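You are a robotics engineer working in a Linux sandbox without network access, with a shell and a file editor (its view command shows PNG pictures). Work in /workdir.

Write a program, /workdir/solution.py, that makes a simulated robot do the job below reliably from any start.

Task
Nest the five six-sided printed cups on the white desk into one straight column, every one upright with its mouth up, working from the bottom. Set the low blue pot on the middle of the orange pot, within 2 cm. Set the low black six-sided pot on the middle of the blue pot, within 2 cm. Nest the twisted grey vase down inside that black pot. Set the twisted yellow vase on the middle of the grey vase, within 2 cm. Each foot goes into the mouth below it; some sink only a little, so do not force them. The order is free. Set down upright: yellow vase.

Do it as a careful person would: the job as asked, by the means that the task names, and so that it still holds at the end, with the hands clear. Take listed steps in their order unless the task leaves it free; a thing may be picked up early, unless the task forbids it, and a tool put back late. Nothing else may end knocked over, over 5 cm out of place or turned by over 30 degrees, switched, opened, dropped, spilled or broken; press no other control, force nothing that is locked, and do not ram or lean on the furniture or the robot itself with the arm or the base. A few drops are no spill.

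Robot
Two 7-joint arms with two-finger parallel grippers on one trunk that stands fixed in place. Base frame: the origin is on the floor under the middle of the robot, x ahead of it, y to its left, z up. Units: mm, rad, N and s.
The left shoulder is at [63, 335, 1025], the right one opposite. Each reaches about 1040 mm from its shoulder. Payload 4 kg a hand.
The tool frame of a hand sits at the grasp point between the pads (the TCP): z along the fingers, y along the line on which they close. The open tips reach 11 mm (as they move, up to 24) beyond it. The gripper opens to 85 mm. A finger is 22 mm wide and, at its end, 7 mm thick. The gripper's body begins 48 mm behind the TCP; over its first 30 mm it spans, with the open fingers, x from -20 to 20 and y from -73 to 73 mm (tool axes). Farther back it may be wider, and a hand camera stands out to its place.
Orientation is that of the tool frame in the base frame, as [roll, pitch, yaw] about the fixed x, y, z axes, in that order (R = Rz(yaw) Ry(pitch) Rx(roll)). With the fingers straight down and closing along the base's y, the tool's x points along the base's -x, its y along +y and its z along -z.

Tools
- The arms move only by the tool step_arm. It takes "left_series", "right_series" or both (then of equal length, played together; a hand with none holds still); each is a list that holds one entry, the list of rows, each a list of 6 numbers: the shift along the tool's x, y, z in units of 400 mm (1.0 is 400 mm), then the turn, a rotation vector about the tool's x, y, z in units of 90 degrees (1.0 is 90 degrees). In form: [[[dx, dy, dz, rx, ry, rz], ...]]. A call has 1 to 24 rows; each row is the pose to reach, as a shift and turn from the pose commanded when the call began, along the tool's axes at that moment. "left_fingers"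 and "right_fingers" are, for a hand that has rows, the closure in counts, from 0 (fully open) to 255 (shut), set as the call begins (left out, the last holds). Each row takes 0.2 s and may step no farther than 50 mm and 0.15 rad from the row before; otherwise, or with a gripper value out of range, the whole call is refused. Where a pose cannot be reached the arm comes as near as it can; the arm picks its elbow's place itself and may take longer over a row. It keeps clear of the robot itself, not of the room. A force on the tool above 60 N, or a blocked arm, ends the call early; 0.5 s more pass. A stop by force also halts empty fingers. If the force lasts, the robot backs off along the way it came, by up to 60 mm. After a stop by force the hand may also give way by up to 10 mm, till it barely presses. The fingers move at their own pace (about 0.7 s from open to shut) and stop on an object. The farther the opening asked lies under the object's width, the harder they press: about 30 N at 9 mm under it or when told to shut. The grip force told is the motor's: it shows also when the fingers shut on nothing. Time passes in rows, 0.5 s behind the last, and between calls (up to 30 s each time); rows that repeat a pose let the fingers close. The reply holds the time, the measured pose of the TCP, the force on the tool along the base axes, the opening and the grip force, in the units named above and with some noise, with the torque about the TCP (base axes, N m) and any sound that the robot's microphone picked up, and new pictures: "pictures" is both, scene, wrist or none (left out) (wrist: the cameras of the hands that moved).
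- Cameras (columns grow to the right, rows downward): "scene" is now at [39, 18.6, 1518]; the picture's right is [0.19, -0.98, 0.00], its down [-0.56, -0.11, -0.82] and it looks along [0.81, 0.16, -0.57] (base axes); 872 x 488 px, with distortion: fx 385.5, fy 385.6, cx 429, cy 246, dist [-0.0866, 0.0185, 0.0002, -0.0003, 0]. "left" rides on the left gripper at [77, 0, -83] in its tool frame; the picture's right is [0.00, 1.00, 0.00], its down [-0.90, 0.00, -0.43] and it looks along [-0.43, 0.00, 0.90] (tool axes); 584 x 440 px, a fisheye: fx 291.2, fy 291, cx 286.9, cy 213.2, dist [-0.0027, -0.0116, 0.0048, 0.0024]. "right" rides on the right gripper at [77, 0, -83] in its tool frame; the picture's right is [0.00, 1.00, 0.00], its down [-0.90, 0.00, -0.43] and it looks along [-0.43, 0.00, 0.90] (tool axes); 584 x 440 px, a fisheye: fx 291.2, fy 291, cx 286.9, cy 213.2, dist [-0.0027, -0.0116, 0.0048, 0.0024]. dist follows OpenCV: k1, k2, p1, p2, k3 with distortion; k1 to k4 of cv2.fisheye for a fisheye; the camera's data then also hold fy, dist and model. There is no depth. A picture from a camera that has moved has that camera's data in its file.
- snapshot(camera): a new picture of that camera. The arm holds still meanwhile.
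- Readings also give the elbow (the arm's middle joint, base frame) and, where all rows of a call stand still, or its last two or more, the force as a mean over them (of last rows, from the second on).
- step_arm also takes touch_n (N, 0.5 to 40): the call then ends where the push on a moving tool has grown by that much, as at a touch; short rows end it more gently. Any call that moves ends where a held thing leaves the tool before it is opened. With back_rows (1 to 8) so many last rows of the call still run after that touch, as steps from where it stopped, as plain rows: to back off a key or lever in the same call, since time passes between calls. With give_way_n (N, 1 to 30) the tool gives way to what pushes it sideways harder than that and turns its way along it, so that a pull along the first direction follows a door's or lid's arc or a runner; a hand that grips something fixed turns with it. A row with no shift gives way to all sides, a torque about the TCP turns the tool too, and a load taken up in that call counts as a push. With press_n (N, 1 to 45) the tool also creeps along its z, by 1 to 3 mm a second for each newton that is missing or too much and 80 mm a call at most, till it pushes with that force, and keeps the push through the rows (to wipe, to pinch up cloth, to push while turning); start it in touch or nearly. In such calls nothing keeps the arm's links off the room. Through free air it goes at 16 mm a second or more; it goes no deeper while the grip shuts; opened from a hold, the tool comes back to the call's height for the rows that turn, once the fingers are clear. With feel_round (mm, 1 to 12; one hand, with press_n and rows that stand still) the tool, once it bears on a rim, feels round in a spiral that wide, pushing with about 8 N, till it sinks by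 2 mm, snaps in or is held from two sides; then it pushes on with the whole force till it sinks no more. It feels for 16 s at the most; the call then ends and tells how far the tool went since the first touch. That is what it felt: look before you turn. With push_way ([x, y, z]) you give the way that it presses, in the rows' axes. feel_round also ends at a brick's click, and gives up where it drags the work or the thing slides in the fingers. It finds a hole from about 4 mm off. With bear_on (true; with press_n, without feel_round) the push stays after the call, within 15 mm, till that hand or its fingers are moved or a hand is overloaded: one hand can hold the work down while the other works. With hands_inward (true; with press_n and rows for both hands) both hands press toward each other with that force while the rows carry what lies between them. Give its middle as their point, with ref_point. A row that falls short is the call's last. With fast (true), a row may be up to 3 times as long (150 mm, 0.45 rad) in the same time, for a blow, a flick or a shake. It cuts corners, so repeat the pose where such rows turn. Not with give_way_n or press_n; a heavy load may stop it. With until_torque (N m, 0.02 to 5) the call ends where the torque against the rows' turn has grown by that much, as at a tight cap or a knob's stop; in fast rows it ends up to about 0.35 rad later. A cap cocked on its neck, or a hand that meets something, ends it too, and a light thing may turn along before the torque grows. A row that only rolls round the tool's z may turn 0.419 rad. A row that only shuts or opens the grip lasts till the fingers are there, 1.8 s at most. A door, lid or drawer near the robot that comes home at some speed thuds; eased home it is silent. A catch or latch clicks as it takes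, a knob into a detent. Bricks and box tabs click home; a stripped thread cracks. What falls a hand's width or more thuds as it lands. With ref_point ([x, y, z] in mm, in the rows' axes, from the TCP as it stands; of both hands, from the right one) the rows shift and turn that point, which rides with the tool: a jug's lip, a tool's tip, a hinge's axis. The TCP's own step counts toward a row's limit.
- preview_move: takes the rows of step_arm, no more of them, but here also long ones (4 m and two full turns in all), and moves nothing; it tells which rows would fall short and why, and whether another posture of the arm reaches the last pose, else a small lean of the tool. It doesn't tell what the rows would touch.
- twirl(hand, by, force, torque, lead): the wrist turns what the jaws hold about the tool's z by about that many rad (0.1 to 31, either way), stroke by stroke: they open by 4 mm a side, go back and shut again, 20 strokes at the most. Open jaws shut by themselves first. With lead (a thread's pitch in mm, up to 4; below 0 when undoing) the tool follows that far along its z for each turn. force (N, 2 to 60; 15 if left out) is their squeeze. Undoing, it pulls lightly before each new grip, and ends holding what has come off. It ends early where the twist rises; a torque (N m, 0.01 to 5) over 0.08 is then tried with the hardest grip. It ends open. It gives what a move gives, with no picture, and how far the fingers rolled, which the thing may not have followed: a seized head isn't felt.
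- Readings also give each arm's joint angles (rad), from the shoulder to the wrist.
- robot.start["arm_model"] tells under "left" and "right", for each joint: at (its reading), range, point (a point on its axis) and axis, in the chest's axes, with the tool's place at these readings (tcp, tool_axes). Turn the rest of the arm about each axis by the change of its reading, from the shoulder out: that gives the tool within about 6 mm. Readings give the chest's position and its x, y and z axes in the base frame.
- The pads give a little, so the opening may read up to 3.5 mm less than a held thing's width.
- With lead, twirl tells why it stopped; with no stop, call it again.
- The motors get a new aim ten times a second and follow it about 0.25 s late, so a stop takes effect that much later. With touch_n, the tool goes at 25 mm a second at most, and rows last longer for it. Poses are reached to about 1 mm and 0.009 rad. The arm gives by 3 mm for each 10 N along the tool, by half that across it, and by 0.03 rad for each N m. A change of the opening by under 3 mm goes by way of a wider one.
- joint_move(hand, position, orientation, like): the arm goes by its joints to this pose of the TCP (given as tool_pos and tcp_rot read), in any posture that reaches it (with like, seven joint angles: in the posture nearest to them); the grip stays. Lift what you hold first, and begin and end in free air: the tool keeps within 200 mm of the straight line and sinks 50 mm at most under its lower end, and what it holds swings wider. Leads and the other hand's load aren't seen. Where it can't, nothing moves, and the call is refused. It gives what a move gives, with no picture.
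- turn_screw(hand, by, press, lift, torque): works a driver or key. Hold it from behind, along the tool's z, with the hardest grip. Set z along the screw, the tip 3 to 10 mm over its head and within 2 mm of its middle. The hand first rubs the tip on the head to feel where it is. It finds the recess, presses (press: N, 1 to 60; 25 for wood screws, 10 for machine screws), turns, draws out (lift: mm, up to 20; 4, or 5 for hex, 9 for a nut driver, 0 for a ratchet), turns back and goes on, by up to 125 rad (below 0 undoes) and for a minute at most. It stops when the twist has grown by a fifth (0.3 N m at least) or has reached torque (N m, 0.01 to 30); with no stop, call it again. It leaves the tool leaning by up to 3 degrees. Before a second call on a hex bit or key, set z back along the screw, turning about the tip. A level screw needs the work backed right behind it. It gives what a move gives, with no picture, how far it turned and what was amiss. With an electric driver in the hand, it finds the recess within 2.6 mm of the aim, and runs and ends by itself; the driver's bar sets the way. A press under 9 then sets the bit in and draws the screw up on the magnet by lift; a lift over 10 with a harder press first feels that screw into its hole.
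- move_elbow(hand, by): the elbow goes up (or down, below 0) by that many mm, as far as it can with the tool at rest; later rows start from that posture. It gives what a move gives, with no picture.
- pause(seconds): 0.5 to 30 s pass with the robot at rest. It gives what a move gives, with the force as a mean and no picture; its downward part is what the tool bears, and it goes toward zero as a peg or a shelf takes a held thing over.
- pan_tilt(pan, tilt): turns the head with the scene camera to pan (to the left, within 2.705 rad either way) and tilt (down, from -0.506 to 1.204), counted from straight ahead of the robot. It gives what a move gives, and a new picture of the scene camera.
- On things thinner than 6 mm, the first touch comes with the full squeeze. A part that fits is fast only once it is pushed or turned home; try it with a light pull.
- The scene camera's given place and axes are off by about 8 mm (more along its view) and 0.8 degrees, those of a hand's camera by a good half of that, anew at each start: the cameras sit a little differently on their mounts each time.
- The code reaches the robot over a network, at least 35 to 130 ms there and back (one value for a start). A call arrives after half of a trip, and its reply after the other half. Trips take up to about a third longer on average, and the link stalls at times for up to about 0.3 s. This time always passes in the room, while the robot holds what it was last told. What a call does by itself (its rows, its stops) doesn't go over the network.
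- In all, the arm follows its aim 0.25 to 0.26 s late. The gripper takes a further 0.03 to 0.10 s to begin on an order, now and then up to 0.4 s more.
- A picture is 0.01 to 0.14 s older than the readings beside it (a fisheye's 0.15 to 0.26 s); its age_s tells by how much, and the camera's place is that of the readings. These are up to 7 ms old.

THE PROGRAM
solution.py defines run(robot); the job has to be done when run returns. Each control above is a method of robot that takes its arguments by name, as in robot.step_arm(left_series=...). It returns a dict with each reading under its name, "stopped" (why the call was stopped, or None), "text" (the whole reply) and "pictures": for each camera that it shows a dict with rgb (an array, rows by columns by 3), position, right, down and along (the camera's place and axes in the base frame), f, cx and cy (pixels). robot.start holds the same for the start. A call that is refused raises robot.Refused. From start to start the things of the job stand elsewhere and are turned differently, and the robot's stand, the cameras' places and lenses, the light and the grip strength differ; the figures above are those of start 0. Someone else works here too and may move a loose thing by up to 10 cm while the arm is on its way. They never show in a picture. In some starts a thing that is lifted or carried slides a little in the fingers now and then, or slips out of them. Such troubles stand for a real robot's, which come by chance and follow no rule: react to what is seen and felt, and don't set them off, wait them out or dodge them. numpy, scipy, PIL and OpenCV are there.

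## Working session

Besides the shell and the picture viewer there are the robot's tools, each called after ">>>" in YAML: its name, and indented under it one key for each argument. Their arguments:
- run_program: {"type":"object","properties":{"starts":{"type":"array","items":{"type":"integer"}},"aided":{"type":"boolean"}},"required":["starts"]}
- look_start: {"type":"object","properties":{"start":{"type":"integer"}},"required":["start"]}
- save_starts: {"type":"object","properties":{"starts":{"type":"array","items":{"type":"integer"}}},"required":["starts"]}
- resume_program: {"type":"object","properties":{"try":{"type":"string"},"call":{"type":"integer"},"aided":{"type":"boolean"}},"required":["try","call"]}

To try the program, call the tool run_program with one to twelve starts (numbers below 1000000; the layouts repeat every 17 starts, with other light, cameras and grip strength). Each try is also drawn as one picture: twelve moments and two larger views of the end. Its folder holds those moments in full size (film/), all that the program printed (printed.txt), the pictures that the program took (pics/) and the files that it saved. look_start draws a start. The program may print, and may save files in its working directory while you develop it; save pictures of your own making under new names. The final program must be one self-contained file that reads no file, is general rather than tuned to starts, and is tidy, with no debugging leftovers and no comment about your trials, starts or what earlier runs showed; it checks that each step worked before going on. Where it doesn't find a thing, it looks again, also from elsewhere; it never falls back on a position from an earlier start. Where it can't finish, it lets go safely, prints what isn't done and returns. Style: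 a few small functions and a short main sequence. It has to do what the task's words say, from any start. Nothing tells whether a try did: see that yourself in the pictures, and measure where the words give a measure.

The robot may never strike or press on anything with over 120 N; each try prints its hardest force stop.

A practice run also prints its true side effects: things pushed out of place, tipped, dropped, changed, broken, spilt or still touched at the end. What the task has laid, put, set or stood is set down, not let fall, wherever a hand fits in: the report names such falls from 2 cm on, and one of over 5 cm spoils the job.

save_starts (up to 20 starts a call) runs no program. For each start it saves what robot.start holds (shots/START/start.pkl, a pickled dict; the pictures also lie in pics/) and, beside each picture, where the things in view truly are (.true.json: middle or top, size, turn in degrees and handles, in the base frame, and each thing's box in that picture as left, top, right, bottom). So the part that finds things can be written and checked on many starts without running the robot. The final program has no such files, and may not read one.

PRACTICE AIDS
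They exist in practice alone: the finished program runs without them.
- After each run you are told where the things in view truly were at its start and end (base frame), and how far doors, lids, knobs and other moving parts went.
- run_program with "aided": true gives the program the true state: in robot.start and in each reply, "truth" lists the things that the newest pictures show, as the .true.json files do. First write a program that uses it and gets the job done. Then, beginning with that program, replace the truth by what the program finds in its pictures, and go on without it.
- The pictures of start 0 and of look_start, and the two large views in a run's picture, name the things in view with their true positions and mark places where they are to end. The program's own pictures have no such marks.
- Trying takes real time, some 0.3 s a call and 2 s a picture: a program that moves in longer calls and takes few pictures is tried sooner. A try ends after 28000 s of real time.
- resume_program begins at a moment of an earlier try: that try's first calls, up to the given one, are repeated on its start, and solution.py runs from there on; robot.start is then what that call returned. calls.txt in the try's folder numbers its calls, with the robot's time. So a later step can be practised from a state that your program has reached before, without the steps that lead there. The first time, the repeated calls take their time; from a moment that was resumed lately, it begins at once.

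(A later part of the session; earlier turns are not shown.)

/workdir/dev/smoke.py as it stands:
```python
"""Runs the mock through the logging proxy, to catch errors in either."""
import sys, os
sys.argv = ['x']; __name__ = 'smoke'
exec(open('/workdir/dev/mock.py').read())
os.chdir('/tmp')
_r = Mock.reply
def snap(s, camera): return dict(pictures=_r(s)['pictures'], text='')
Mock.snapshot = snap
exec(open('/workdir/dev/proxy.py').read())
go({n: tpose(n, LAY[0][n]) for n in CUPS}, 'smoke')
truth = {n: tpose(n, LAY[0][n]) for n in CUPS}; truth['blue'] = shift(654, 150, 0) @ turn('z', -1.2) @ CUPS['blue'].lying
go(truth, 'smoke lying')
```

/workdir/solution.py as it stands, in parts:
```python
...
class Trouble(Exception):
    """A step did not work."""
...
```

```bash
cd /workdir && sed -n 480,935p solution.py
```

```text
        way = place(tools) - WRIST_TO_TOOL * tools[..., :3, 2] - self.shoulder
        return way, np.linalg.norm(way, axis=-1)

    def forearm(self, tools):
        """How far the forearm leans from straight down, with the elbow up."""
        way, length = self.stretch(tools)
        inner = np.arccos(np.clip((length ** 2 + FOREARM ** 2 - UPPER_ARM ** 2) / (2 * length * FOREARM), -1, 1))
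        return np.arccos(-way[..., 2] / length) - inner

    def effort(self, tools):
        """How awkward these tool poses are; infinite where they are out of reach or were tried too often."""
        out, stretch = place(tools) - self.shoulder, self.stretch(tools)[1]
        swing = np.abs(np.angle(np.exp(1j * heading(tools)) / (out[..., 0] + 1j * out[..., 1])))
        lean, roll = leaning(tools), np.abs(tools[..., 2, 1])
        cost = swing ** 2 + 2 * (lean - 0.6) ** 2 + 20 * roll ** 2
        cost += np.exp((stretch - 700) / 12) + np.exp((340 - stretch) / 30)
        bend = self.forearm(tools) - lean * np.cos(swing)
        cost += 2 / (1 + np.exp((bend - 0.35) / 0.12))           # a straight wrist tends to flip over
        repeats = sum(np.exp(-(((tools - old)[..., :3, :] / [0.5, 0.5, 0.5, 30]) ** 2).sum((-1, -2)))
                      for old in self.tried)
        within = (stretch < 722) & (swing < 1.9) & (-0.6 < lean) & (lean < 1.35) & (roll < 0.4) & (repeats < 1.6)
        return np.where(within, cost + 4 * repeats, np.inf)


# ---------------------------------------------------------------- planning

# The open hand and the forearm as balls (x, y, z, radius) in the tool frame.
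HAND = np.array([(0, 48, 4, 14), (0, -48, 4, 14), (0, 55, -22, 16), (0, -55, -22, 16), (0, 52, -58, 24),
                 (0, -52, -58, 24), (0, 0, -75, 30), (0, 42, -88, 24), (0, -42, -88, 24), (0, 0, -115, 45),
                 (0, 0, -170, 50), (0, 0, -235, 60), (0, 0, -310, 70), (77, 0, -95, 35)], float)
TURNS = np.array([turn('z', a) for a in np.radians(range(0, 360, 30))])
WAYS = np.array([hand(a, lean) for a in np.radians(range(0, 360, 10)) for lean in np.radians(range(-165, 170, 10))])


def room(tools, cups, balls=HAND, slack=0):
    """The least distance of the hand from the desk and from these cups."""
    points = carry(tools, balls[:, :3])
    gaps = [points[..., 2] - DESK] + [cup.gap(points, slack) for cup in cups]
    return (np.min(gaps, 0) - balls[:, 3]).min(-1)


def burden(arm, tools, cups):
    """The cost of these tool poses, for the arm's posture and for the room around the hand."""
    cost = arm.effort(tools)
    gap = room(tools[np.isfinite(cost)], cups)
    cost[np.isfinite(cost)] += np.where(gap > 2, np.exp((15 - gap) / 6), np.inf)
    return cost


def hidden(arm, tools, base):
    """Whether, at these tool poses, the base's mouth lies behind a finger or the held cup for the camera."""
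    balls = np.r_[HAND[:6], [[*place(arm.hold), arm.cup.mouth]]]
    blocks = carry(np.linalg.inv(arm.mount), balls[:, :3])
    mouth = place(np.linalg.inv(tools @ arm.mount) @ base.pose)
    near, far = np.linalg.norm(blocks, axis=1), np.linalg.norm(mouth, axis=1)
    apart = np.arccos(mouth @ blocks.T / np.outer(far, near)) - balls[:, 3] / near
    return apart.min(1) < base.mouth / far + 0.03


def level(pose):
    """The turn about the cup's axis that makes its y axis level."""
    return turn('z', np.arctan2(pose[2, 1], pose[2, 0]))


def grips_on(cup):
    """Tool poses in the cup's frame, and their costs. A lying cup may be taken at either end, and a little askew."""
    lying = tilt(cup.pose) > 45
    skews = np.array([0, -0.25, 0.25, -0.5, 0.5] if lying and tilt(cup.pose) < 135 else [0])
    grips = np.concatenate([level(cup.pose) @ turn('x', skew) @ WAYS for skew in skews])
    depth = min(10, cup.height - cup.sink[1] - 23)               # the fingertips stay clear of the mouth below
    grips[:, 2, 3] = np.where(grips[:, 2, 2] < 0, -15, 18 - cup.height) if lying else -depth
    skews = np.abs(skews).repeat(len(WAYS))
    half_width = (cup.mouth - cup.slope * grips[:, 2, 3]) / np.cos(skews) + 15 * np.tan(skews)
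    fits = (half_width < 43) & (room(cup.pose @ grips, [cup], HAND[6:]) > 2)
    return grips[fits], 60 * skews[fits]


def choose_grasp(arms, cup, goals, costs, others, beside_goal):
    """The arm, and its tool's pose on the cup, that best serve to take the cup to one of the goals."""
    grips, grip_costs = grips_on(cup)
    best = np.inf, None, None
    for arm in arms:
        start = grip_costs + burden(arm, cup.pose @ grips, others)
        crossing = 0.5 * (arm.sign * (goals[:, 1, 3] - cup.pose[1, 3]) > 30)
        for i in np.argsort(start):
            if start[i] + np.min(costs) >= best[0]:
                break
            cost = start[i] + np.min(costs + crossing + burden(arm, goals @ grips[i], beside_goal))
            if cost < best[0]:
                best = cost, arm, grips[i]
    return best[1:]


def choose_goal(arm, goals, costs, cups):
    """The goal for the held cup that suits the arm best."""
    costs = costs + burden(arm, goals @ np.linalg.inv(arm.hold), cups)
    if not np.isfinite(costs).any():
        raise Trouble(f'the {arm.side} arm finds no place to set the {arm.cup.name} cup down')
    return goals[costs.argmin()]


def seats(cup, base):
    """The cup's poses in the base's mouth, turned the ways in which the foot has the most play."""
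    middle = shift(*place(base.pose) + UP * (cup.height - np.mean(cup.sink)))
    yaw = np.arctan2(base.pose[1, 0], base.pose[0, 0])
    return middle @ turn('z', yaw + np.radians(15)) @ TURNS


def seated(cup, base):
    x, y, z = place(cup.pose) - place(base.pose)
    return tilt(cup.pose) < 6 and np.hypot(x, y) < 10 and cup.sink[0] - 3 < cup.height - z < cup.sink[1] + 6


# ---------------------------------------------------------------- the job

def make_cups():
    """Bottom to top: height, radius of mouth and foot, and how deep the foot sinks into the cup below."""
    return [Cup('orange', 54.7, 38, 29.6, (0, 0)), Cup('blue', 54.7, 38, 29.6, (8, 11)),
            Cup('black', 54.7, 38, 29.6, (8, 11)), Cup('grey', 78, 31.9, 23.6, (47, 53), 6),
            Cup('yellow', 106, 31.8, 23.7, (12, 22), 8, -1.17)]


class Job:
    def __init__(self, robot):
        self.robot = robot
        self.arms = [Arm(robot, 'left'), Arm(robot, 'right')]
        self.cups = make_cups()
        self.column = []
        self.views, self.first_views = [], []
        self.edge, self.vain_hunts = None, 0

    def others(self, *cups):
        return [cup for cup in self.cups if cup.pose is not None and cup not in cups]

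    # -- looking

    def survey(self):
        """With the hands parked, see where the loose cups are and how much of the column stands."""
        scene = self.robot.pan_tilt(pan=0, tilt=0.75)['pictures']['scene']
        self.views = [View(scene)] + [arm.look() for arm in self.arms]
        for cup in self.cups[len(self.column):]:
            if not cup.lost and (cup.pose is None or agree(cup, cup.pose, self.views)[1] < SURE):
                pose = find_standing(cup, self.views)
                cup.pose, cup.lost = (cup.pose, True) if pose is None else (pose, False)
        if not self.first_views:
            self.first_views = [View(view.lens, view.pose) for view in self.views]
            self.edge = front_edge(self.views[0])
            for cup in self.others():
                cup.first_pose = cup.pose.copy()
        while self.column and not self.stands(self.column[-1]):
            self.column.pop().lost = True
        for cup in self.column:
            cup.pose[:2, 3] = self.column[-1].pose[:2, 3]

    def stands(self, top):
        """Whether the top of the column is still there, by the survey or else by a closer look."""
        if any(find(top, grid(top.pose, (20, 20), 4), RESTING, view)[1] > 0.5 for view in self.views):
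            return True
        pose, score = find(top, grid(top.pose, (120, 120), 4), RESTING, *self.close_views(place(top.pose)))
        if score > SURE:
            top.pose = pose
        return score > SURE

    def close_views(self, point):
        """Two pictures of this point by one hand, from a little way off."""
        arm = self.arms[int(point[1] < 0)]
        x, y, _ = point - arm.shoulder
        outward = shift(max(point[0], 660), *point[1:]) @ turn('z', np.arctan2(y, x) + RNG.uniform(-0.3, 0.3))
        views = []
        for aside in (55 * arm.sign, -55 * arm.sign):
            self.travel(arm, self.lifted(arm, (outward @ shift(-110, aside, 140) @ hand(0, 0.5))[None])[0])
            views.append(arm.look())
        return views

    def searches(self, cup):
        """Fits of a lost cup, look by look: in the column's mouth, where it was last, then all over the desk."""
        last = np.r_[[750, 0] if cup.pose is None else place(cup.pose)[:2], DESK + 40]
        if self.column and np.hypot(*(place(self.column[-1].pose) - last)[:2]) < 90:
            seat = seats(cup, self.column[-1])[0]
            yield find(cup, grid(seat, (30, 30), 5), LEANING, *self.close_views(place(seat)))
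        points = [np.array([x, y, DESK + 40]) for x in (680, 860) for y in (280, 20, -240, -500)]
        for point in sorted([last] + points, key=lambda point: np.linalg.norm(point - last)):
            spots = grid(shift(*point[:2], 0), (200, 200), 8)
            spots = spots[self.likely(cup, carry(spots, UP[None] * (DESK + 30))) > 0]
            if len(spots):
                pose, score = find_fallen(cup, spots, self.close_views(point))
                if score and self.likely(cup, carry(pose[None], cup.outline * 0.8))[0] > 0.35:
                    yield pose, score

    def likely(self, cup, points):
        """For each set of points, the share that lies where the cup first stood or where things have changed."""
        if cup.first_pose is None:
            return np.ones(len(points))
        home = np.linalg.norm((points - place(cup.first_pose))[..., :2], axis=-1) < 60
        return (home | changed(points, self.views, self.first_views)).mean(1)

    def hunt(self, cup):
        for pose, score in self.searches(cup):
            if score > SURE:
                cup.pose, cup.lost = pose, False
                return self.clear_hands()
        self.vain_hunts += 1
        raise Trouble(f'the {cup.name} cup is not to be seen')

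    def spot(self, cup, view, reach, spread):
        """Look for the cup around its last place. Tells how far off it was."""
        pose, score = find(cup, grid(cup.pose, (reach, reach), 4), spread, view)
        if score < SURE:
            cup.lost = cup not in self.column
            raise Trouble(f'the {cup.name} cup is not where it was')
        cup.pose, cup.lost, way = pose, False, place(pose) - place(cup.pose)
        return np.linalg.norm(way)

    def see_held(self, arm):
        """Look how the cup sits in the fingers."""
        if arm.opening < 30:
            raise Trouble(f'the {arm.cup.name} cup has slipped out')
        cup, view = arm.cup, arm.look()
        cup.pose = arm.pose @ arm.hold
        if tilt(cup.pose) > 45:                                  # the closing fingers swing a lying cup round
            swung = moved(arm.pose, np.outer(np.linspace(-0.6, 0.6, 41), [0, 0, 0, *UP])) @ arm.hold
            pose, score = find(cup, swung, LOOSE, view)
            cup.pose = pose if score > SURE else cup.pose
        self.spot(cup, view, 8, LOOSE)
        arm.hold = np.linalg.inv(arm.pose) @ cup.pose
        return view

    def desk_share(self, poses, radius):
        """How much of the ground under these poses looks like free desk."""
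        ring = radius * np.c_[np.cos(Cup.ANGLES), np.sin(Cup.ANGLES), np.zeros(48)][::4]
        points = place(poses)[:, None] * [1, 1, 0] + UP * DESK + np.r_[ring, 0.5 * ring]
        return np.max([view.colour(view.project(points), 'desk') for view in self.views], 0).mean(1)

    # -- choosing places

    def rests(self, cup):
        """Poses for the cup on free desk, and their costs: upright, else lying ready to be stood up, else as it is."""
        spots = grid(shift(self.edge + 195, 0, 0), (120, 520), 40)
        middles = place(spots) + UP * (DESK + 30)
        gaps = np.min([np.full(len(spots), 999)] + [other.gap(middles) for other in self.others(cup)], 0)
        costs = 24 - 20 * self.desk_share(spots, 75) - 4 * self.desk_share(spots, 150) + np.exp((110 - gaps) / 15)
        costs += np.linalg.norm(middles - place(cup.pose), axis=1) / 100
        ground = self.desk_share(spots, 50)
        free = ground >= 0.87 * ground.max()
        spots, costs = (spots[free, None] @ TURNS).reshape(-1, 4, 4), costs[free].repeat(len(TURNS))
        grasps = spots @ cup.lying @ level(cup.lying) @ shift(0, 0, -15) @ hand(np.pi, 1.25)
        later = costs + 15 + np.min([burden(arm, grasps, self.others(cup)) for arm in self.arms], 0)
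        best = np.argsort(later)[:250]
        lying = spots[best, None] @ cup.lying @ TURNS @ level(cup.pose).T
        hovering = offset(cup.pose, UP * (DESK + 30 + cup.height) - place(cup.pose))
        return (np.r_[spots @ cup.standing, lying.reshape(-1, 4, 4), spots @ hovering],
                np.r_[costs, later[best].repeat(len(TURNS)), costs + 500])

    def lookout(self, arm, base, seat):
        """A tool pose near the base and away from the desk's edge, from which the camera sees the base's mouth."""
        above = offset(seat, UP * (np.mean(arm.cup.sink) + 18)) @ np.linalg.inv(arm.hold)
        angles = np.linspace(-0.9, 0.9, 7)
        spin, swing, away = (a.ravel() for a in np.meshgrid(angles, angles, np.arange(90, 220, 10)))
        back = -away * np.exp(1j * (heading(above) + spin + swing))
        tools = self.lifted(arm, moved(above, np.c_[back.real, back.imag, np.zeros((len(away), 3)), spin]))
        cost = away / 50 + swing ** 2 + 2 * np.minimum(arm.effort(tools), 15) + 100 * hidden(arm, tools, base)
        cost += np.linalg.norm(place(tools) - place(arm.aim), axis=1) / 100 + (tools[:, 2, 3] - above[2, 3]) / 20
        cost += 20 * np.exp(np.minimum(self.edge - tools[:, 0, 3], 0) / 50)
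        return tools[cost.argmin()]

    # -- moving

    def lifted(self, arm, tools):
        """These tool poses, raised clear of the cups and drawn within the arm's reach."""
        balls = arm.balls()
        for _ in range(40):
            way, length = arm.stretch(tools)
            tools[:, :2, 3] -= way[:, :2] * np.maximum(1 - 715 / length, 0)[:, None]
            gap = np.minimum(room(tools, self.others(arm.cup), balls, 20), room(tools, self.column, balls, 50))
            tools[gap < 13, 2, 3] += 10
        return tools

    def glide(self, arm, goal):
        """Go there, over whatever stands in the way, keeping a held cup low and well back from the desk's edge."""
        ends = np.array([arm.aim, goal])
        middle = shift(*place(ends).mean(0)) @ hand(heading(ends).mean(), leaning(ends).mean())
        line = np.array([arm.aim] + arm.rows([middle, goal], 25 if arm.cup else 35))
        if arm.cup:
            from_ends = np.linalg.norm(place(line)[:, None] - place(ends), axis=-1).min(1)
            line[:, 0, 3] += np.clip(self.edge + 160 - line[:, 0, 3], 0, from_ends)
            spare = np.minimum(room(line, [], arm.balls()) - 50, line[:, 2, 3] - ends[:, 2, 3].min())
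            line[:, 2, 3] -= np.clip(spare, 0, from_ends)
        line = self.lifted(arm, line)
        line[:, 2, 3] = maximum_filter1d(line[:, 2, 3], 3)
        arm.move(*line, goal)

    def travel(self, arm, goal):
        """Go there with the other arm out of the way."""
        for other in self.arms:
            if other is not arm and not other.parked():
                self.park(other)
        self.glide(arm, goal)

    def pick(self, arm, cup, grip):
        """Close in on the cup look by look, grip it, lift it and see how it sits."""
        def check(slack, spread):
            if self.spot(cup, arm.look(), 100 if tilt(cup.pose) < 6 else 16, spread) > slack:
                raise Trouble(f'the {cup.name} cup has moved')

        arm.tried.append(cup.pose @ grip)
        self.travel(arm, self.lifted(arm, drawn_back(cup.pose @ grip, 130)[None])[0])
        check(25, np.maximum(RESTING, LOOSE))
        self.travel(arm, offset(cup.pose @ grip, UP * 58))
        check(10, LOOSE)
        grasp = cup.pose @ grip
        arm.feel([offset(grasp, UP * 50), grasp], 5, 4)
        if np.linalg.norm(place(arm.pose) - place(grasp)) > 8:
            raise Trouble(f'the hand touched something on its way down to the {cup.name} cup')
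        check(6, LOOSE)
        arm.fingers(255)
        if not 2 * cup.foot - 5 < arm.opening < 82:
            raise Trouble(f'the fingers did not close on the {cup.name} cup')
        arm.cup, arm.hold = cup, np.linalg.inv(arm.pose) @ cup.pose
        arm.move(offset(arm.aim, UP * 40), step=15)
        self.see_held(arm)

    def bring(self, arm, base):
        """Carry the held cup up to the column, see just where its mouth is, and tell the seat there."""
        way = np.inf
        for _ in range(4):
            seat = choose_goal(arm, seats(arm.cup, base), 0, self.others(arm.cup, *self.column))
            if way < 15:
                return seat
            self.travel(arm, self.lookout(arm, base, seat))
            way = self.spot(base, self.see_held(arm), 120, RESTING)
        raise Trouble(f'the {base.name} cup keeps moving')

    def insert(self, arm, base, seat):
        """Dip the foot's edge into the mouth, draw it to the wall, right the cup, lower it. Tells whether it sits."""
        cup = arm.cup
        forward = turn('z', heading(seat @ np.linalg.inv(arm.hold)))
        spin = forward.T @ offset(seat, -place(seat))

        def tool(ahead, up, lean):
            edge = shift(*place(base.pose)) @ forward @ shift(ahead - cup.foot, 0, up) @ turn('y', -lean)
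            return edge @ shift(cup.foot, 0, cup.height) @ spin @ np.linalg.inv(arm.hold)

        self.travel(arm, tool(7, 14, 0.21))
        self.see_held(arm)
        dip = [(7, 6, 0.21), (7, -3.5, 0.21), (-2.5, -3.5, 0.21), (-3.5, -3.5, 0), (0, -3.5, 0)]
        arm.feel([tool(*point) for point in dip], 2.5, 4)
        if tilt(arm.pose @ arm.hold) > 4:                        # caught on the rim
            return False
        touched = cup.sink[0] > 20 and arm.feel([tool(0, 2 - cup.sink[0], 0)], 3, 4)
        touched = touched or arm.feel([tool(0, -cup.sink[1] - 4, 0)], 1, 3)
        self.see_held(arm)
        return touched and seated(cup, base)

    def release(self, arm):
        cup, arm.cup = arm.cup, None
        cup.pose = arm.pose @ arm.hold
        arm.fingers(0)
        arm.move(offset(arm.aim, UP * 50), step=15)
        self.spot(cup, arm.look(), 24, LOOSE)

    def set_down(self, arm, goals, costs):
        tool = choose_goal(arm, goals, costs, self.others(arm.cup)) @ np.linalg.inv(arm.hold)
        self.travel(arm, offset(tool, UP * 50))
        arm.feel([offset(tool, UP * -150)], 3, 3)
        self.release(arm)

    def park(self, arm):
        if not arm.parked():
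            self.glide(arm, arm.rest)
        arm.unwind()

    def untangle(self, arm):
        """Get off a joint's end: roll the wrist back while rising into free air, and unwind there."""
        above = offset(arm.aim, UP * (1130 - arm.aim[2, 3])) @ turn('z', -arm.sign * arm.joints[6] / 3)
        arm.move(*self.lifted(arm, above[None]))
        arm.unwind()

    def clear_hands(self):
        """Set down whatever is held, open the fingers and park both arms."""
        for arm in self.arms:
            if np.abs(arm.joints).max() > 3:
                self.untangle(arm)
            if arm.cup and arm.opening > 30:
                self.set_down(arm, *self.rests(arm.cup))
            if arm.cup:
                ahead = arm.pose @ shift(0, 0, 60)
                arm.cup.pose, arm.cup.lost, arm.cup = shift(*ahead[:2, 3], 0) @ arm.cup.standing, True, None
            if arm.opening < 82:
                arm.fingers(0)
            self.park(arm)

    # -- the steps

    def nest(self, cup, base):
        """Put the cup into the top of the column, if one arm can do that. Tells whether it could."""
        arm, grip = choose_grasp(self.arms, cup, seats(cup, base), 0, self.others(cup), self.others(cup, *self.column))
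        if arm:
            self.pick(arm, cup, grip)
            if not any(self.insert(arm, base, self.bring(arm, base)) for _ in range(2)):
                raise Trouble(f'the {cup.name} cup does not go into the {base.name} one')
            self.release(arm)
            if not seated(cup, base):
                raise Trouble(f'the {cup.name} cup does not sit straight in the {base.name} one')
            self.column.append(cup)
        return bool(arm)

    def rearrange(self, cup):
        """Set the cup down where it is easier to take, or else make room by moving a loose cup next to it."""
        loose = [other for other in self.others(cup, *self.column) if not other.lost]
        for mover in [cup] + [other for other in loose if other.gap(carry(cup.pose, cup.outline)).min() < 90]:
            goals, costs = self.rests(mover)
            arm, grip = choose_grasp(self.arms, mover, goals, costs, self.others(mover), self.others(mover))
            if arm:
                self.pick(arm, mover, grip)
                return self.set_down(arm, goals, costs)
        cup.lost = True
        raise Trouble(f'the {cup.name} cup is out of reach')

    def advance(self):
        """Take one step with the first cup that is not yet in its place."""
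        for cup in self.cups[len(self.column):]:
            if cup.lost:
                self.hunt(cup)
            if seated(cup, self.column[-1]) if self.column else tilt(cup.pose) < 6:
                self.column.append(cup)
            elif self.column and tilt(cup.pose) < 45 and self.nest(cup, self.column[-1]):
                return
            else:
                return self.rearrange(cup)

    def attempt(self, *steps):
        """Take these steps until one fails. Tells whether all of them worked."""
        try:
            for step in steps:
                step()
        except (Trouble, self.robot.Refused) as trouble:
            print(trouble)
            return False
        return True


def run(robot):
    job = Job(robot)
    job.attempt(*(arm.unfold for arm in job.arms))
    for _ in range(25):
        if job.attempt(job.clear_hands, job.survey):
            if job.column == job.cups or job.vain_hunts > 1:
                break
            job.attempt(job.advance)
    job.attempt(job.clear_hands)
    for cup in job.cups[len(job.column):]:
        print(f'not done: the {cup.name} cup is not in the column')
```

```bash
cd /workdir && cat dev/g3.py; cat /tmp/tight.py; cat dev/x6.py; cat dev/x3.py; ls runs | tail -30
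```

```text
"""Planning only: toppled cups that have come to rest against another cup, or nearly so."""
__name__ = 'x'
exec(open('/workdir/dev/g2.py').read())
if len(sys.argv) > 3: exec(open(sys.argv[3]).read())
def case(seed):
    rng = np.random.default_rng(seed); i = seed % 17; k = 1 + seed // 17 % 4
    if i not in VIEWS: VIEWS[i] = [View(*v) for v in SV[i]]
    job = J(R); job.views = VIEWS[i]; job.edge = front_edge(job.views[0]); job.notes = []; job.worst = 1
    for c in job.cups: c.pose = tpose(c.name, LAY[i][c.name])
    for a, b in zip(job.cups, job.cups[1:k]): b.pose = seats(b, a)[0]
    job.column = job.cups[:k]; cup = job.cups[k]
    body = np.concatenate([cup.outline[:48] * t + cup.outline[144:] * (1 - t) for t in np.linspace(0, 1, 6)])
    while True:
        a = rng.uniform(-2, 2); h = rng.uniform(-np.pi, np.pi); spin = rng.uniform(0, 6); want = rng.uniform(-2, 20)
        for d in range(50, 200, 2):
            xy = place(job.cups[0].pose)[:2] + d * np.array([np.cos(a), np.sin(a)])
            cup.pose = shift(*xy, 0) @ turn('z', h) @ cup.lying @ turn('z', spin)
            pts = carry(cup.pose, body)
            if job.cups[0].gap(pts, -3).min() > want + 3: break
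        if xy[0] > job.edge + 25 and min(o.gap(pts, -3).min() for o in job.others(cup)) > 0 and job.desk_share(shift(*xy, 0)[None], 35)[0] > 0.7: break
    if seed == 0:
        i, k = 8, 1; job.views = VIEWS.setdefault(i, [View(*v) for v in SV[i]]); job.edge = front_edge(job.views[0])
        for c in job.cups: c.pose = tpose(c.name, LAY[i][c.name])
        cup.pose = shift(732, -164, 0) @ turn('z', np.arctan2(-25, 5.5)) @ cup.lying
    label = f'{seed} lay{i} {cup.name} {place(cup.pose)[:2].round()} at{np.degrees(a):.0f} h{np.degrees(h):.0f} gap{want:.0f}'
    t0 = time.time(); ok = False
    for n in range(5):
        if tilt(cup.pose) < 45 and choose_grasp(job.arms, cup, seats(cup, job.column[-1]), 0, job.others(cup), job.others(cup, *job.column))[0]: ok = True; break
        try: job.rearrange(cup)
        except Trouble as t: job.notes.append(str(t)); break
    return ok, n, cup.name, f'{label} {time.time() - t0:.0f}s ' + ' '.join(job.notes)
from multiprocessing import Pool
import os
__name__ = '__main__'; case.__module__ = '__main__'
with Pool(os.cpu_count()) as p: out = p.map(case, range(int(sys.argv[1])), 1)
print('ok', sum(o[0] for o in out), 'of', len(out), 'steps', np.bincount([o[1] for o in out if o[0]]), {n: sum(not o[0] for o in out if o[2] == n) for n in NAMES}, '518:', out[0][0])
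for o in [o for o in out if not o[0]][:int(sys.argv[2])]: print(o[-1][:150])
HAND = np.array([(x, s * y, z, r) for s in (1, -1) for x, y, z, r in [(5, 46, 5, 7), (-5, 46, 5, 7), (5, 46, -8, 8), (-5, 46, -8, 8), (5, 47, -22, 9), (-5, 47, -22, 9), (0, 54, -40, 16), (0, 52, -58, 24)]] + HAND[6:].tolist(), float)
room.__defaults__ = (HAND, 0)
_room = room
def room(tools, cups, balls=HAND, slack=0):
    return _room(tools, cups, HAND[16:] if len(balls) == len(HAND) - 6 else balls, slack)

# scenario: resume 034_start271 at call 120 (left wrist at its end, grey cup in hand)
import pickle
_S = pickle.load(open('/workdir/dev/r271.pkl', 'rb'))
_init = Job.__init__
def _i(job, robot):
    now, robot.start = robot.start, _S['start']
    _init(job, robot)
    for arm in job.arms:
        arm.read(now); arm.aim = arm.pose
    for c in job.cups: c.pose = _S['poses'][c.name]; c.first_pose = c.pose.copy()
    job.column = job.cups[:_S['ncol']]
    job.views = [View(list(p.values())[0]) for p in _S['views']]
    job.first_views = job.views; job.edge = front_edge(job.views[0])
    job.arms[0].cup, job.arms[0].hold = job.cups[3], _S['hold']
    job.cups[4].first_pose = job.cups[4].pose
Job.__init__ = _i
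Arm.unfold = lambda a: None

# scenario: lay two cups down first, then do the job
import random
_survey0 = Job.survey
_DONE = []
def _survey(job):
    _survey0(job)
    if _DONE: return
    _DONE.append(1)
    rng = random.SystemRandom()
    for cup in rng.sample(job.cups[1:], 2):
        try:
            spots = grid(shift(job.edge + 190, -80, DESK + 30), (100, 380), 20)
            gaps = np.min([o.gap(place(spots)) for o in job.others(cup)], 0)
            spots = spots[(job.desk_share(spots, 60) > 0.97) & (gaps > 75)]
            for _ in range(30):
                s = spots[rng.randrange(len(spots))]; h = rng.uniform(-np.pi, np.pi)
                goals = np.array([shift(*s[:2, 3], 0) @ turn('z', h) @ cup.lying @ turn('z', a) @ level(cup.pose).T for a in np.radians(range(0, 360, 10))])
                arm, grip = choose_grasp(job.arms, cup, goals, 0, job.others(cup), job.others(cup))
                if arm: break
            note('LAY', cup.name, s[:2, 3], round(np.degrees(h)))
            job.pick(arm, cup, grip)
            job.set_down(arm, goals, 0)
        except Trouble as t: pass
        job.clear_hands()
    _survey0(job)
    for c in job.cups:
        if tilt(c.pose) > 30: c.lost = True
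Job.survey = _survey
035_start271
036_start271
037_start401
037_start402
037_start403
037_start404
037_start405
037_start406
037_start407
037_start408
037_start409
038_start404
039_start510
039_start511
039_start512
039_start513
039_start514
039_start515
039_start516
039_start517
039_start518
040_start518
040_start519
040_start520
040_start521
040_start522
040_start523
040_start524
040_start525
040_start526
```

```bash
cd /workdir && python3 - <<'E'
from dev.sub import sub
sub('src/50_job.py',
 ("self.edge, self.vain_hunts = None, 0", "self.edge, self.dead_ends = None, 0"),
 ("        self.vain_hunts += 1\n", "        self.dead_ends += 1\n"),
 ("        cup.lost = True\n        raise Trouble(f'the {cup.name} cup is out of reach')", "        cup.lost = True\n        self.dead_ends += 1\n        raise Trouble(f'the {cup.name} cup is out of reach')"),
 ("job.vain_hunts > 1", "job.dead_ends > 2"))
E
grep -rn vain_hunts src dev/*.py | grep -v final_ ; dev/build.sh && awk 'length > 120' solution.py; python3 dev/smoke.py | tail -5; timeout 500 python3 dev/mock.py plain 17 | tail -5; dev/build.sh; tail -15 solution.py; cat dev/slips.py
```

```text
932 solution.py
smoke  OK 53 st703 3s  4
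smoke lying  OK 70 st703 3s l:blu t81 L-6>t0 L75 5
12  OK 53 st706 2s  4
13  OK 53 st689 3s  4
14  OK 53 st692 3s  4
15  OK 53 st704 2s  4
16  OK 53 st714 2s  4
932 solution.py
            return False
        return True


def run(robot):
    job = Job(robot)
    job.attempt(*(arm.unfold for arm in job.arms))
    for _ in range(25):
        if job.attempt(job.clear_hands, job.survey):
            if job.column == job.cups or job.dead_ends > 2:
                break
            job.attempt(job.advance)
    job.attempt(job.clear_hands)
    for cup in job.cups[len(job.column):]:
        print(f'not done: the {cup.name} cup is not in the column')
exec(open('/workdir/dev/lib.py').read())
for f in sorted(glob.glob('/workdir/runs/' + (sys.argv[1] if len(sys.argv) > 1 else '0[12]') + '*/log.pkl')):
    L = pickle.load(open(f, 'rb'))
    if 'ev' not in L: continue
    log = L['log']
    for i, e in enumerate(log):
        r = e['reply']
        if r.get('stopped') and 'left the tool' in r['stopped']:
            side = 'left' if 'left_series' in e['kw'] else 'right'
            held = [v for v in L['ev'] if v[2] == 'spot' and v[0] <= i and v[3] in ('see_held', 'check')]
            if not held: continue
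            n = held[-1][4]; cup = CUPS[n]
            prev = [x['reply'] for x in log[:i] if side + '_tool_pos' in x['reply']][-1]
            T0, T1 = rpose(prev, side), rpose(r, side)
            rows = np.array(e['kw'][side + '_series'][0]); k = int(r['stopped'].split('row ')[1].split()[0])
            P = carry(T0, rows[:, :3] * 400)
            v = (P[k - 1] - (P[k - 2] if k > 1 else place(T0))) / 0.2
            after = [x['reply']['truth'] for x in log[i:i + 9] if x['call'] == 'pan_tilt' and x['reply'].get('truth')]
            end = ''
            if after:
                c = [t for t in printed(after[0]) if abs(max(t['size']) - max(cup.height, 76)) < 1.5]
                c = min(c, key=lambda t: np.linalg.norm(np.array(t['centre'][:2]) - place(T1)[:2])) if c else None
                if c: end = f"-> {c['centre']} tilt {c['tilt']} d {np.round(np.array(c['centre'][:2]) - place(T1)[:2])}"
            print(f[14:26], i + 1, n, e['fn'][2], f"row {k}/{len(rows)} from {place(T0).round()} at {place(T1).round()} foot {place(T1)[2] + 10 - cup.height - DESK:.0f} v {v.round()} tilt {tilt(held[-1][6]):.0f}", end)
```

>>> run_program:
  starts: [601,602,603,604,605,606,607,608,609]

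```text
start 601: the program ran to its end; ended at 233 s after 106 calls; force stops 0; side effects: none; picture: runs/041_start601/film.png
truly, at the start (base frame, mm): printed pot middle [701.0, 135.0, 817.0], turned 79.0 degrees; printed pot middle [890.0, -13.0, 817.0], turned -77.0 degrees; printed pot middle [714.0, -262.0, 817.0], turned -140.0 degrees; printed vase middle [783.0, 277.0, 829.0], turned 35.0 degrees; printed vase middle [846.0, 105.0, 843.0], turned 52.0 degrees
truly, at the end (base frame, mm): printed pot middle [891.0, -10.0, 862.0], turned 29.0 degrees; printed pot middle [892.0, -11.0, 817.0], turned -76.0 degrees; printed pot middle [891.0, -10.0, 906.0], turned -46.0 degrees; printed vase middle [891.0, -9.0, 921.0], turned -30.0 degrees; printed vase middle [892.0, -9.0, 999.0], turned 83.0 degrees

start 602: the program ran to its end; ended at 195 s after 100 calls; force stops 0; side effects: none; picture: runs/041_start602/film.png
truly, at the start (base frame, mm): printed pot middle [644.0, 29.0, 817.0], turned 12.0 degrees; printed pot middle [818.0, -24.0, 817.0], turned 45.0 degrees; printed pot middle [648.0, -313.0, 817.0], turned 176.0 degrees; printed vase middle [746.0, 298.0, 829.0], turned -176.0 degrees; printed vase middle [776.0, 152.0, 843.0], turned 10.0 degrees
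truly, at the end (base frame, mm): printed pot middle [819.0, -24.0, 862.0], turned 61.0 degrees; printed pot middle [818.0, -24.0, 817.0], turned 46.0 degrees; printed pot middle [820.0, -24.0, 906.0], turned 136.0 degrees; printed vase middle [820.0, -24.0, 921.0], turned -148.0 degrees; printed vase middle [820.0, -24.0, 998.0], turned -50.0 degrees

start 603: the program ran to its end; ended at 213 s after 108 calls; force stops 0; side effects: none; picture: runs/041_start603/film.png
truly, at the start (base frame, mm): printed pot middle [798.0, -82.0, 817.0], turned -33.0 degrees; printed pot middle [661.0, -198.0, 817.0], turned -83.0 degrees; printed pot middle [633.0, -319.0, 817.0], turned -94.0 degrees; printed vase middle [774.0, 246.0, 829.0], turned 65.0 degrees; printed vase middle [848.0, 130.0, 843.0], turned -179.0 degrees
truly, at the end (base frame, mm): printed pot middle [661.0, -198.0, 862.0], turned -37.0 degrees; printed pot middle [661.0, -198.0, 817.0], turned -82.0 degrees; printed pot middle [661.0, -198.0, 906.0], turned -112.0 degrees; printed vase middle [661.0, -198.0, 921.0], turned 83.0 degrees; printed vase middle [662.0, -198.0, 997.0], turned 153.0 degrees
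the blue cup has moved

start 604: the program ran to its end; ended at 246 s after 128 calls; force stops 0; side effects: g printed vase tipped; picture: runs/041_start604/film.png
truly, at the start (base frame, mm): printed pot middle [695.0, 5.0, 817.0], turned 120.0 degrees; printed pot middle [847.0, -125.0, 817.0], turned -18.0 degrees; printed pot middle [742.0, -549.0, 817.0], turned -160.0 degrees; printed vase middle [751.0, 123.0, 829.0], turned -16.0 degrees; printed vase middle [853.0, -4.0, 843.0], turned -144.0 degrees
truly, at the end (base frame, mm): printed pot middle [850.0, -124.0, 862.0], turned 89.0 degrees; printed pot middle [849.0, -124.0, 817.0], turned -16.0 degrees; printed pot middle [850.0, -123.0, 906.0], turned -166.0 degrees; printed vase middle [850.0, -123.0, 921.0], turned -29.0 degrees; printed vase middle [906.0, -77.0, 818.0], turned -62.0 degrees
the left arm stopped: stopped in row 8 (left hand): the held thing left the tool; the commanded pose is now the measured one
the yellow cup is out of reach
the yellow cup is out of reach
the yellow cup is out of reach
not done: the yellow cup is not in the column

start 605: the program ran to its end; ended at 192 s after 100 calls; force stops 0; side effects: none; picture: runs/041_start605/film.png
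truly, at the start (base frame, mm): printed pot middle [697.0, 41.0, 817.0], turned 151.0 degrees; printed pot middle [712.0, -138.0, 817.0], turned 38.0 degrees; printed pot middle [754.0, -337.0, 817.0], turned 10.0 degrees; printed vase middle [807.0, 185.0, 829.0], turned 81.0 degrees; printed vase middle [879.0, -68.0, 843.0], turned 121.0 degrees
truly, at the end (base frame, mm): printed pot middle [713.0, -139.0, 862.0], turned 143.0 degrees; printed pot middle [712.0, -139.0, 817.0], turned 38.0 degrees; printed pot middle [714.0, -140.0, 906.0], turned 38.0 degrees; printed vase middle [714.0, -140.0, 921.0], turned 85.0 degrees; printed vase middle [715.0, -141.0, 998.0], turned 107.0 degrees

start 606: the program ran to its end; ended at 223 s after 118 calls; force stops 0; side effects: none; picture: runs/041_start606/film.png
truly, at the start (base frame, mm): printed pot middle [643.0, 62.0, 817.0], turned -159.0 degrees; printed pot middle [759.0, -72.0, 817.0], turned -26.0 degrees; printed pot middle [642.0, -180.0, 817.0], turned -38.0 degrees; printed vase middle [671.0, 349.0, 829.0], turned -40.0 degrees; printed vase middle [688.0, 227.0, 843.0], turned -76.0 degrees
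truly, at the end (base frame, mm): printed pot middle [758.0, -73.0, 862.0], turned -157.0 degrees; printed pot middle [758.0, -73.0, 817.0], turned -22.0 degrees; printed pot middle [758.0, -72.0, 906.0], turned -82.0 degrees; printed vase middle [758.0, -72.0, 921.0], turned -7.0 degrees; printed vase middle [758.0, -71.0, 998.0], turned -88.0 degrees; keyboard middle [830.0, -430.0, 803.0], turned -87.0 degrees
the right arm stopped: stopped in row 4 (right hand): the held thing left the tool; the commanded pose is now the measured one

start 607: the program ran to its end; ended at 511 s after 256 calls; force stops 0; side effects: none; picture: runs/041_start607/film.png
truly, at the start (base frame, mm): printed pot middle [794.0, -6.0, 817.0], turned -170.0 degrees; printed pot middle [668.0, -163.0, 817.0], turned -176.0 degrees; printed pot middle [686.0, -459.0, 817.0], turned 46.0 degrees; printed vase middle [735.0, 376.0, 829.0], turned -73.0 degrees; printed vase middle [830.0, 156.0, 843.0], turned -118.0 degrees
truly, at the end (base frame, mm): printed pot middle [669.0, -164.0, 862.0], turned 170.0 degrees; printed pot middle [669.0, -164.0, 817.0], turned -175.0 degrees; printed pot middle [669.0, -164.0, 906.0], turned 66.0 degrees; printed vase middle [669.0, -164.0, 921.0], turned -127.0 degrees; printed vase middle [669.0, -165.0, 997.0], turned -167.0 degrees
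the left arm stopped: stopped in row 24 (left hand): the held thing left the tool; the commanded pose is now the measured one
the grey cup is not where it was
the grey cup is not to be seen
the grey cup is not to be seen

start 608: the program ran to its end; ended at 193 s after 101 calls; force stops 0; side effects: none; picture: runs/041_start608/film.png
truly, at the start (base frame, mm): printed pot middle [661.0, 123.0, 817.0], turned 173.0 degrees; printed pot middle [592.0, -66.0, 817.0], turned 113.0 degrees; printed pot middle [660.0, -343.0, 817.0], turned -98.0 degrees; printed vase middle [680.0, 286.0, 829.0], turned -7.0 degrees; printed vase middle [789.0, 112.0, 843.0], turned 145.0 degrees
truly, at the end (base frame, mm): printed pot middle [593.0, -65.0, 862.0], turned 160.0 degrees; printed pot middle [593.0, -65.0, 817.0], turned 115.0 degrees; printed pot middle [594.0, -65.0, 906.0], turned -65.0 degrees; printed vase middle [594.0, -65.0, 921.0], turned -48.0 degrees; printed vase middle [595.0, -65.0, 998.0], turned 124.0 degrees

start 609: the program ran to its end; ended at 212 s after 108 calls; force stops 0; side effects: none; picture: runs/041_start609/film.png
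truly, at the start (base frame, mm): printed pot middle [874.0, 134.0, 817.0], turned 30.0 degrees; printed pot middle [701.0, 104.0, 817.0], turned 166.0 degrees; printed pot middle [703.0, -398.0, 817.0], turned 125.0 degrees; printed vase middle [743.0, 269.0, 829.0], turned 139.0 degrees; printed vase middle [888.0, 1.0, 843.0], turned 19.0 degrees
truly, at the end (base frame, mm): printed pot middle [703.0, 104.0, 862.0], turned -29.0 degrees; printed pot middle [703.0, 104.0, 817.0], turned 166.0 degrees; printed pot middle [704.0, 104.0, 906.0], turned -164.0 degrees; printed vase middle [704.0, 104.0, 921.0], turned 123.0 degrees; printed vase middle [704.0, 104.0, 998.0], turned 54.0 degrees
the blue cup has moved
```

View /workdir/runs/041_start604/film.png

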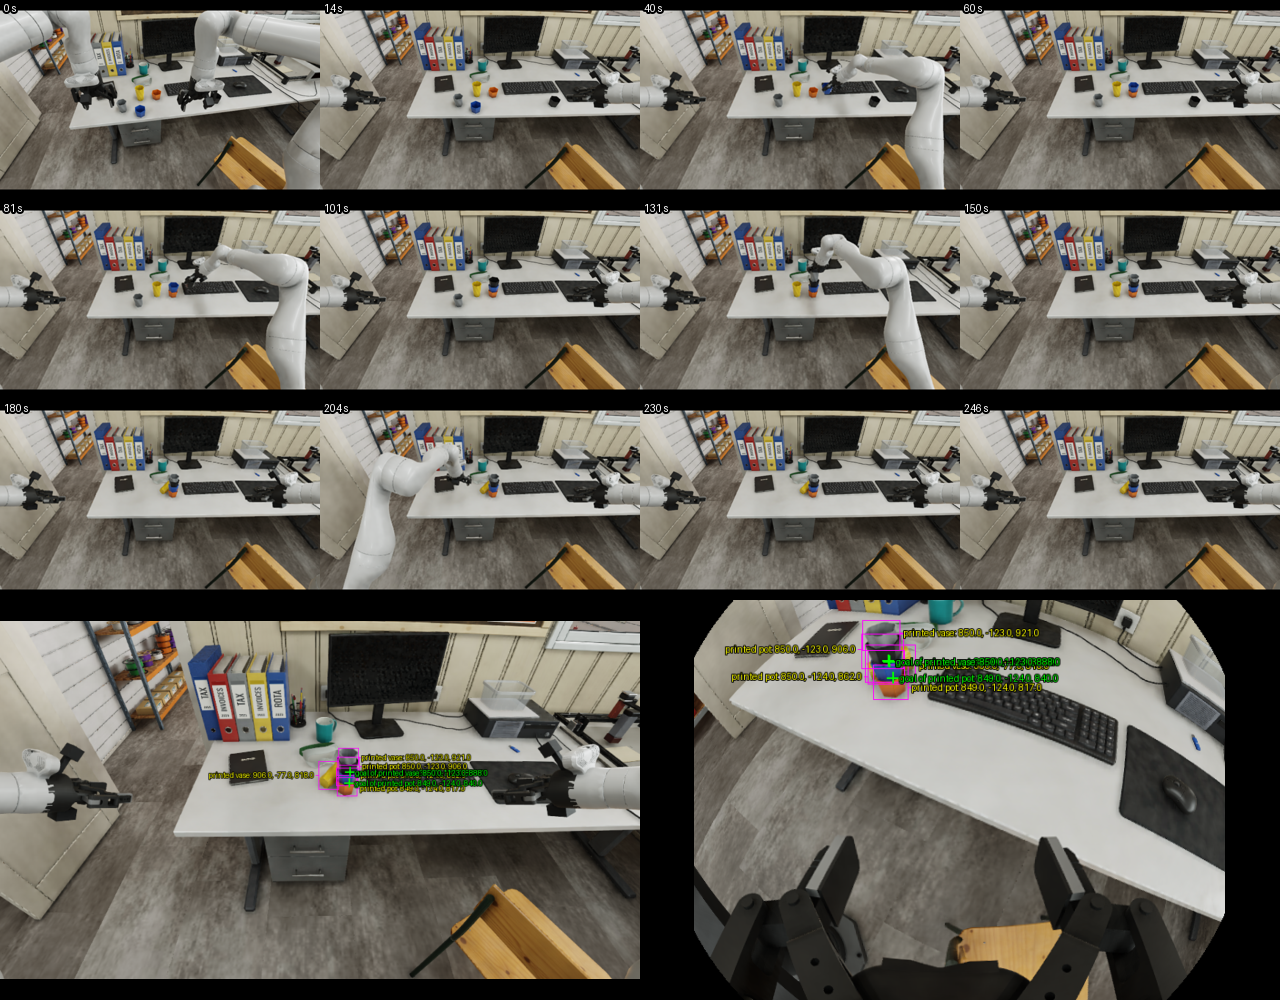

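View /workdir/runs/041_start607/film.png

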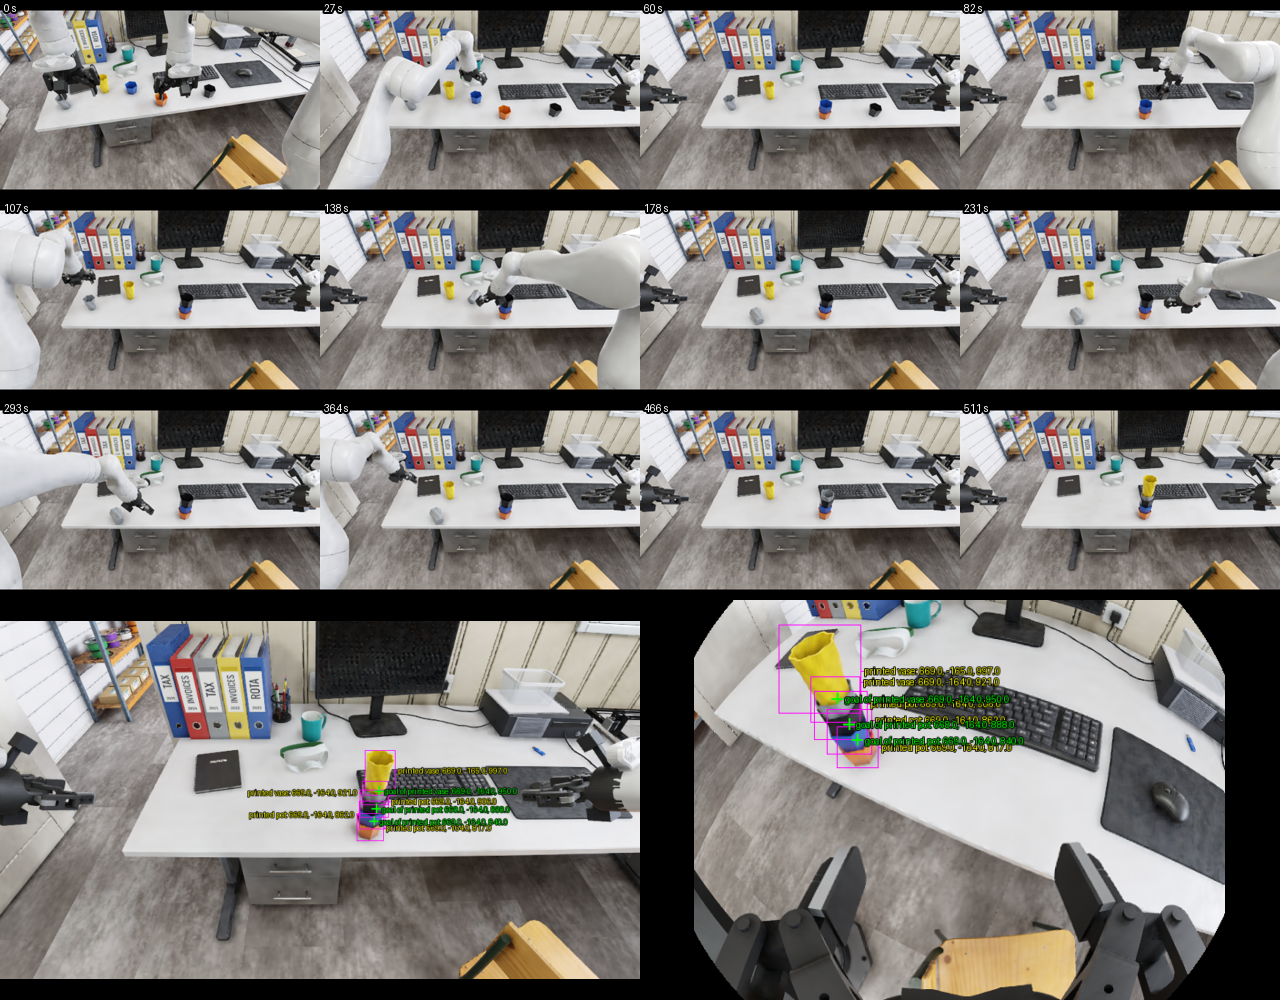

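```bash
cd /workdir && wc -l solution.py && cp solution.py dev/final_c.py && rm -rf dev/src_c && cp -r src dev/src_c && ls runs/041_start607 runs/041_start607/pics | head -120 && cat runs/041_start607/calls.txt | sed -n 55,200p | cut -c1-150
```

```text
932 solution.py
runs/041_start607:
calls.txt
film
film.png
pics
printed.txt
solution.py

runs/041_start607/pics:
000_left.json
000_left.png
000_right.json
000_right.png
000_scene.json
000_scene.png
007_scene.json
007_scene.png
008_left.json
008_left.png
009_right.json
009_right.png
012_left.json
012_left.png
014_left.json
014_left.png
017_left.json
017_left.png
020_left.json
020_left.png
023_left.json
023_left.png
025_left.json
025_left.png
029_left.json
029_left.png
033_left.json
033_left.png
036_scene.json
036_scene.png
037_left.json
037_left.png
038_right.json
038_right.png
041_right.json
041_right.png
043_right.json
043_right.png
046_right.json
046_right.png
049_right.json
049_right.png
052_right.json
052_right.png
054_right.json
054_right.png
058_right.json
058_right.png
062_right.json
062_right.png
064_scene.json
064_scene.png
065_left.json
065_left.png
066_right.json
066_right.png
069_left.json
069_left.png
071_left.json
071_left.png
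074_left.json
074_left.png
077_left.json
077_left.png
082_scene.json
082_scene.png
083_left.json
083_left.png
084_right.json
084_right.png
086_right.json
086_right.png
089_right.json
089_right.png
093_left.json
093_left.png
095_left.json
095_left.png
098_left.json
098_left.png
101_left.json
101_left.png
107_left.json
107_left.png
110_scene.json
110_scene.png
111_left.json
111_left.png
112_right.json
112_right.png
114_left.json
114_left.png
116_left.json
116_left.png
119_left.json
119_left.png
121_left.json
121_left.png
123_left.json
123_left.png
126_left.json
126_left.png
128_left.json
128_left.png
130_left.json
130_left.png
133_left.json
133_left.png
135_left.json
135_left.png
139_right.json
55 107.1 s snapshot
56 109.4 s step_arm
57 109.4 s snapshot
58 113.0 s step_arm
59 113.1 s snapshot
60 115.0 s step_arm
61 116.4 s step_arm
62 116.4 s snapshot
63 122.5 s step_arm
64 124.5 s step_arm
65 128.9 s step_arm
66 129.9 s pan_tilt
67 130.0 s snapshot
68 130.1 s snapshot
69 135.7 s step_arm
70 135.7 s snapshot
71 137.7 s step_arm
72 137.8 s snapshot
73 147.0 s step_arm
74 151.6 s step_arm
75 151.7 s snapshot
76 154.1 s step_arm
77 154.2 s snapshot
78 157.9 s step_arm
79 157.9 s snapshot
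80 160.0 s step_arm
81 161.4 s step_arm
82 161.4 s snapshot
83 166.2 s step_arm
84 169.3 s step_arm
85 170.8 s step_arm
86 172.4 s step_arm
87 172.5 s snapshot
88 177.1 s step_arm
89 178.1 s pan_tilt
90 178.2 s snapshot
91 178.3 s snapshot
92 183.0 s step_arm
93 183.1 s snapshot
94 185.1 s step_arm
95 185.1 s snapshot
96 192.0 s step_arm
97 192.1 s snapshot
98 194.1 s step_arm
99 194.2 s snapshot
100 201.5 s step_arm
101 201.5 s snapshot
102 203.5 s step_arm
103 203.6 s snapshot
104 209.9 s step_arm
105 210.0 s snapshot
106 212.0 s step_arm
107 212.0 s snapshot
108 218.5 s step_arm
109 218.5 s snapshot
110 220.5 s step_arm
111 220.6 s snapshot
112 227.6 s step_arm
113 230.8 s step_arm
114 230.8 s snapshot
115 232.8 s step_arm
116 232.9 s snapshot
117 239.5 s step_arm
118 239.5 s snapshot
119 241.6 s step_arm
120 241.6 s snapshot
121 248.1 s step_arm
122 248.1 s snapshot
123 250.1 s step_arm
124 250.2 s snapshot
125 255.3 s step_arm
126 255.4 s snapshot
127 257.4 s step_arm
128 257.5 s snapshot
129 260.7 s step_arm
130 261.8 s pan_tilt
131 261.9 s snapshot
132 261.9 s snapshot
133 266.4 s step_arm
134 266.4 s snapshot
135 268.5 s step_arm
136 268.5 s snapshot
137 275.3 s step_arm
138 275.4 s snapshot
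139 277.4 s step_arm
140 277.4 s snapshot
141 283.5 s step_arm
142 283.6 s snapshot
143 285.6 s step_arm
144 285.6 s snapshot
145 291.4 s step_arm
146 291.5 s snapshot
147 293.5 s step_arm
148 293.5 s snapshot
149 300.7 s step_arm
150 300.8 s snapshot
151 302.9 s step_arm
152 302.9 s snapshot
153 311.9 s step_arm
154 314.3 s step_arm
155 314.4 s snapshot
156 316.4 s step_arm
157 316.4 s snapshot
158 322.2 s step_arm
159 322.3 s snapshot
160 324.3 s step_arm
161 324.4 s snapshot
162 328.9 s step_arm
163 329.0 s snapshot
164 331.0 s step_arm
165 331.1 s snapshot
166 336.0 s step_arm
167 336.0 s snapshot
168 338.0 s step_arm
169 338.1 s snapshot
170 341.3 s step_arm
171 342.4 s pan_tilt
172 342.6 s snapshot
173 342.6 s snapshot
174 346.9 s step_arm
175 347.0 s snapshot
176 349.0 s step_arm
177 349.1 s snapshot
178 355.0 s step_arm
179 355.1 s snapshot
180 357.1 s step_arm
181 357.2 s snapshot
182 364.4 s step_arm
183 364.5 s snapshot
184 366.5 s step_arm
185 366.6 s snapshot
186 374.5 s step_arm
187 374.5 s snapshot
188 376.5 s step_arm
189 376.6 s snapshot
190 385.1 s step_arm
191 389.2 s step_arm
192 389.3 s snapshot
193 392.0 s step_arm
194 392.0 s snapshot
195 395.6 s step_arm
196 395.7 s snapshot
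197 397.9 s step_arm
198 399.2 s step_arm
199 399.3 s snapshot
200 405.1 s step_arm
```

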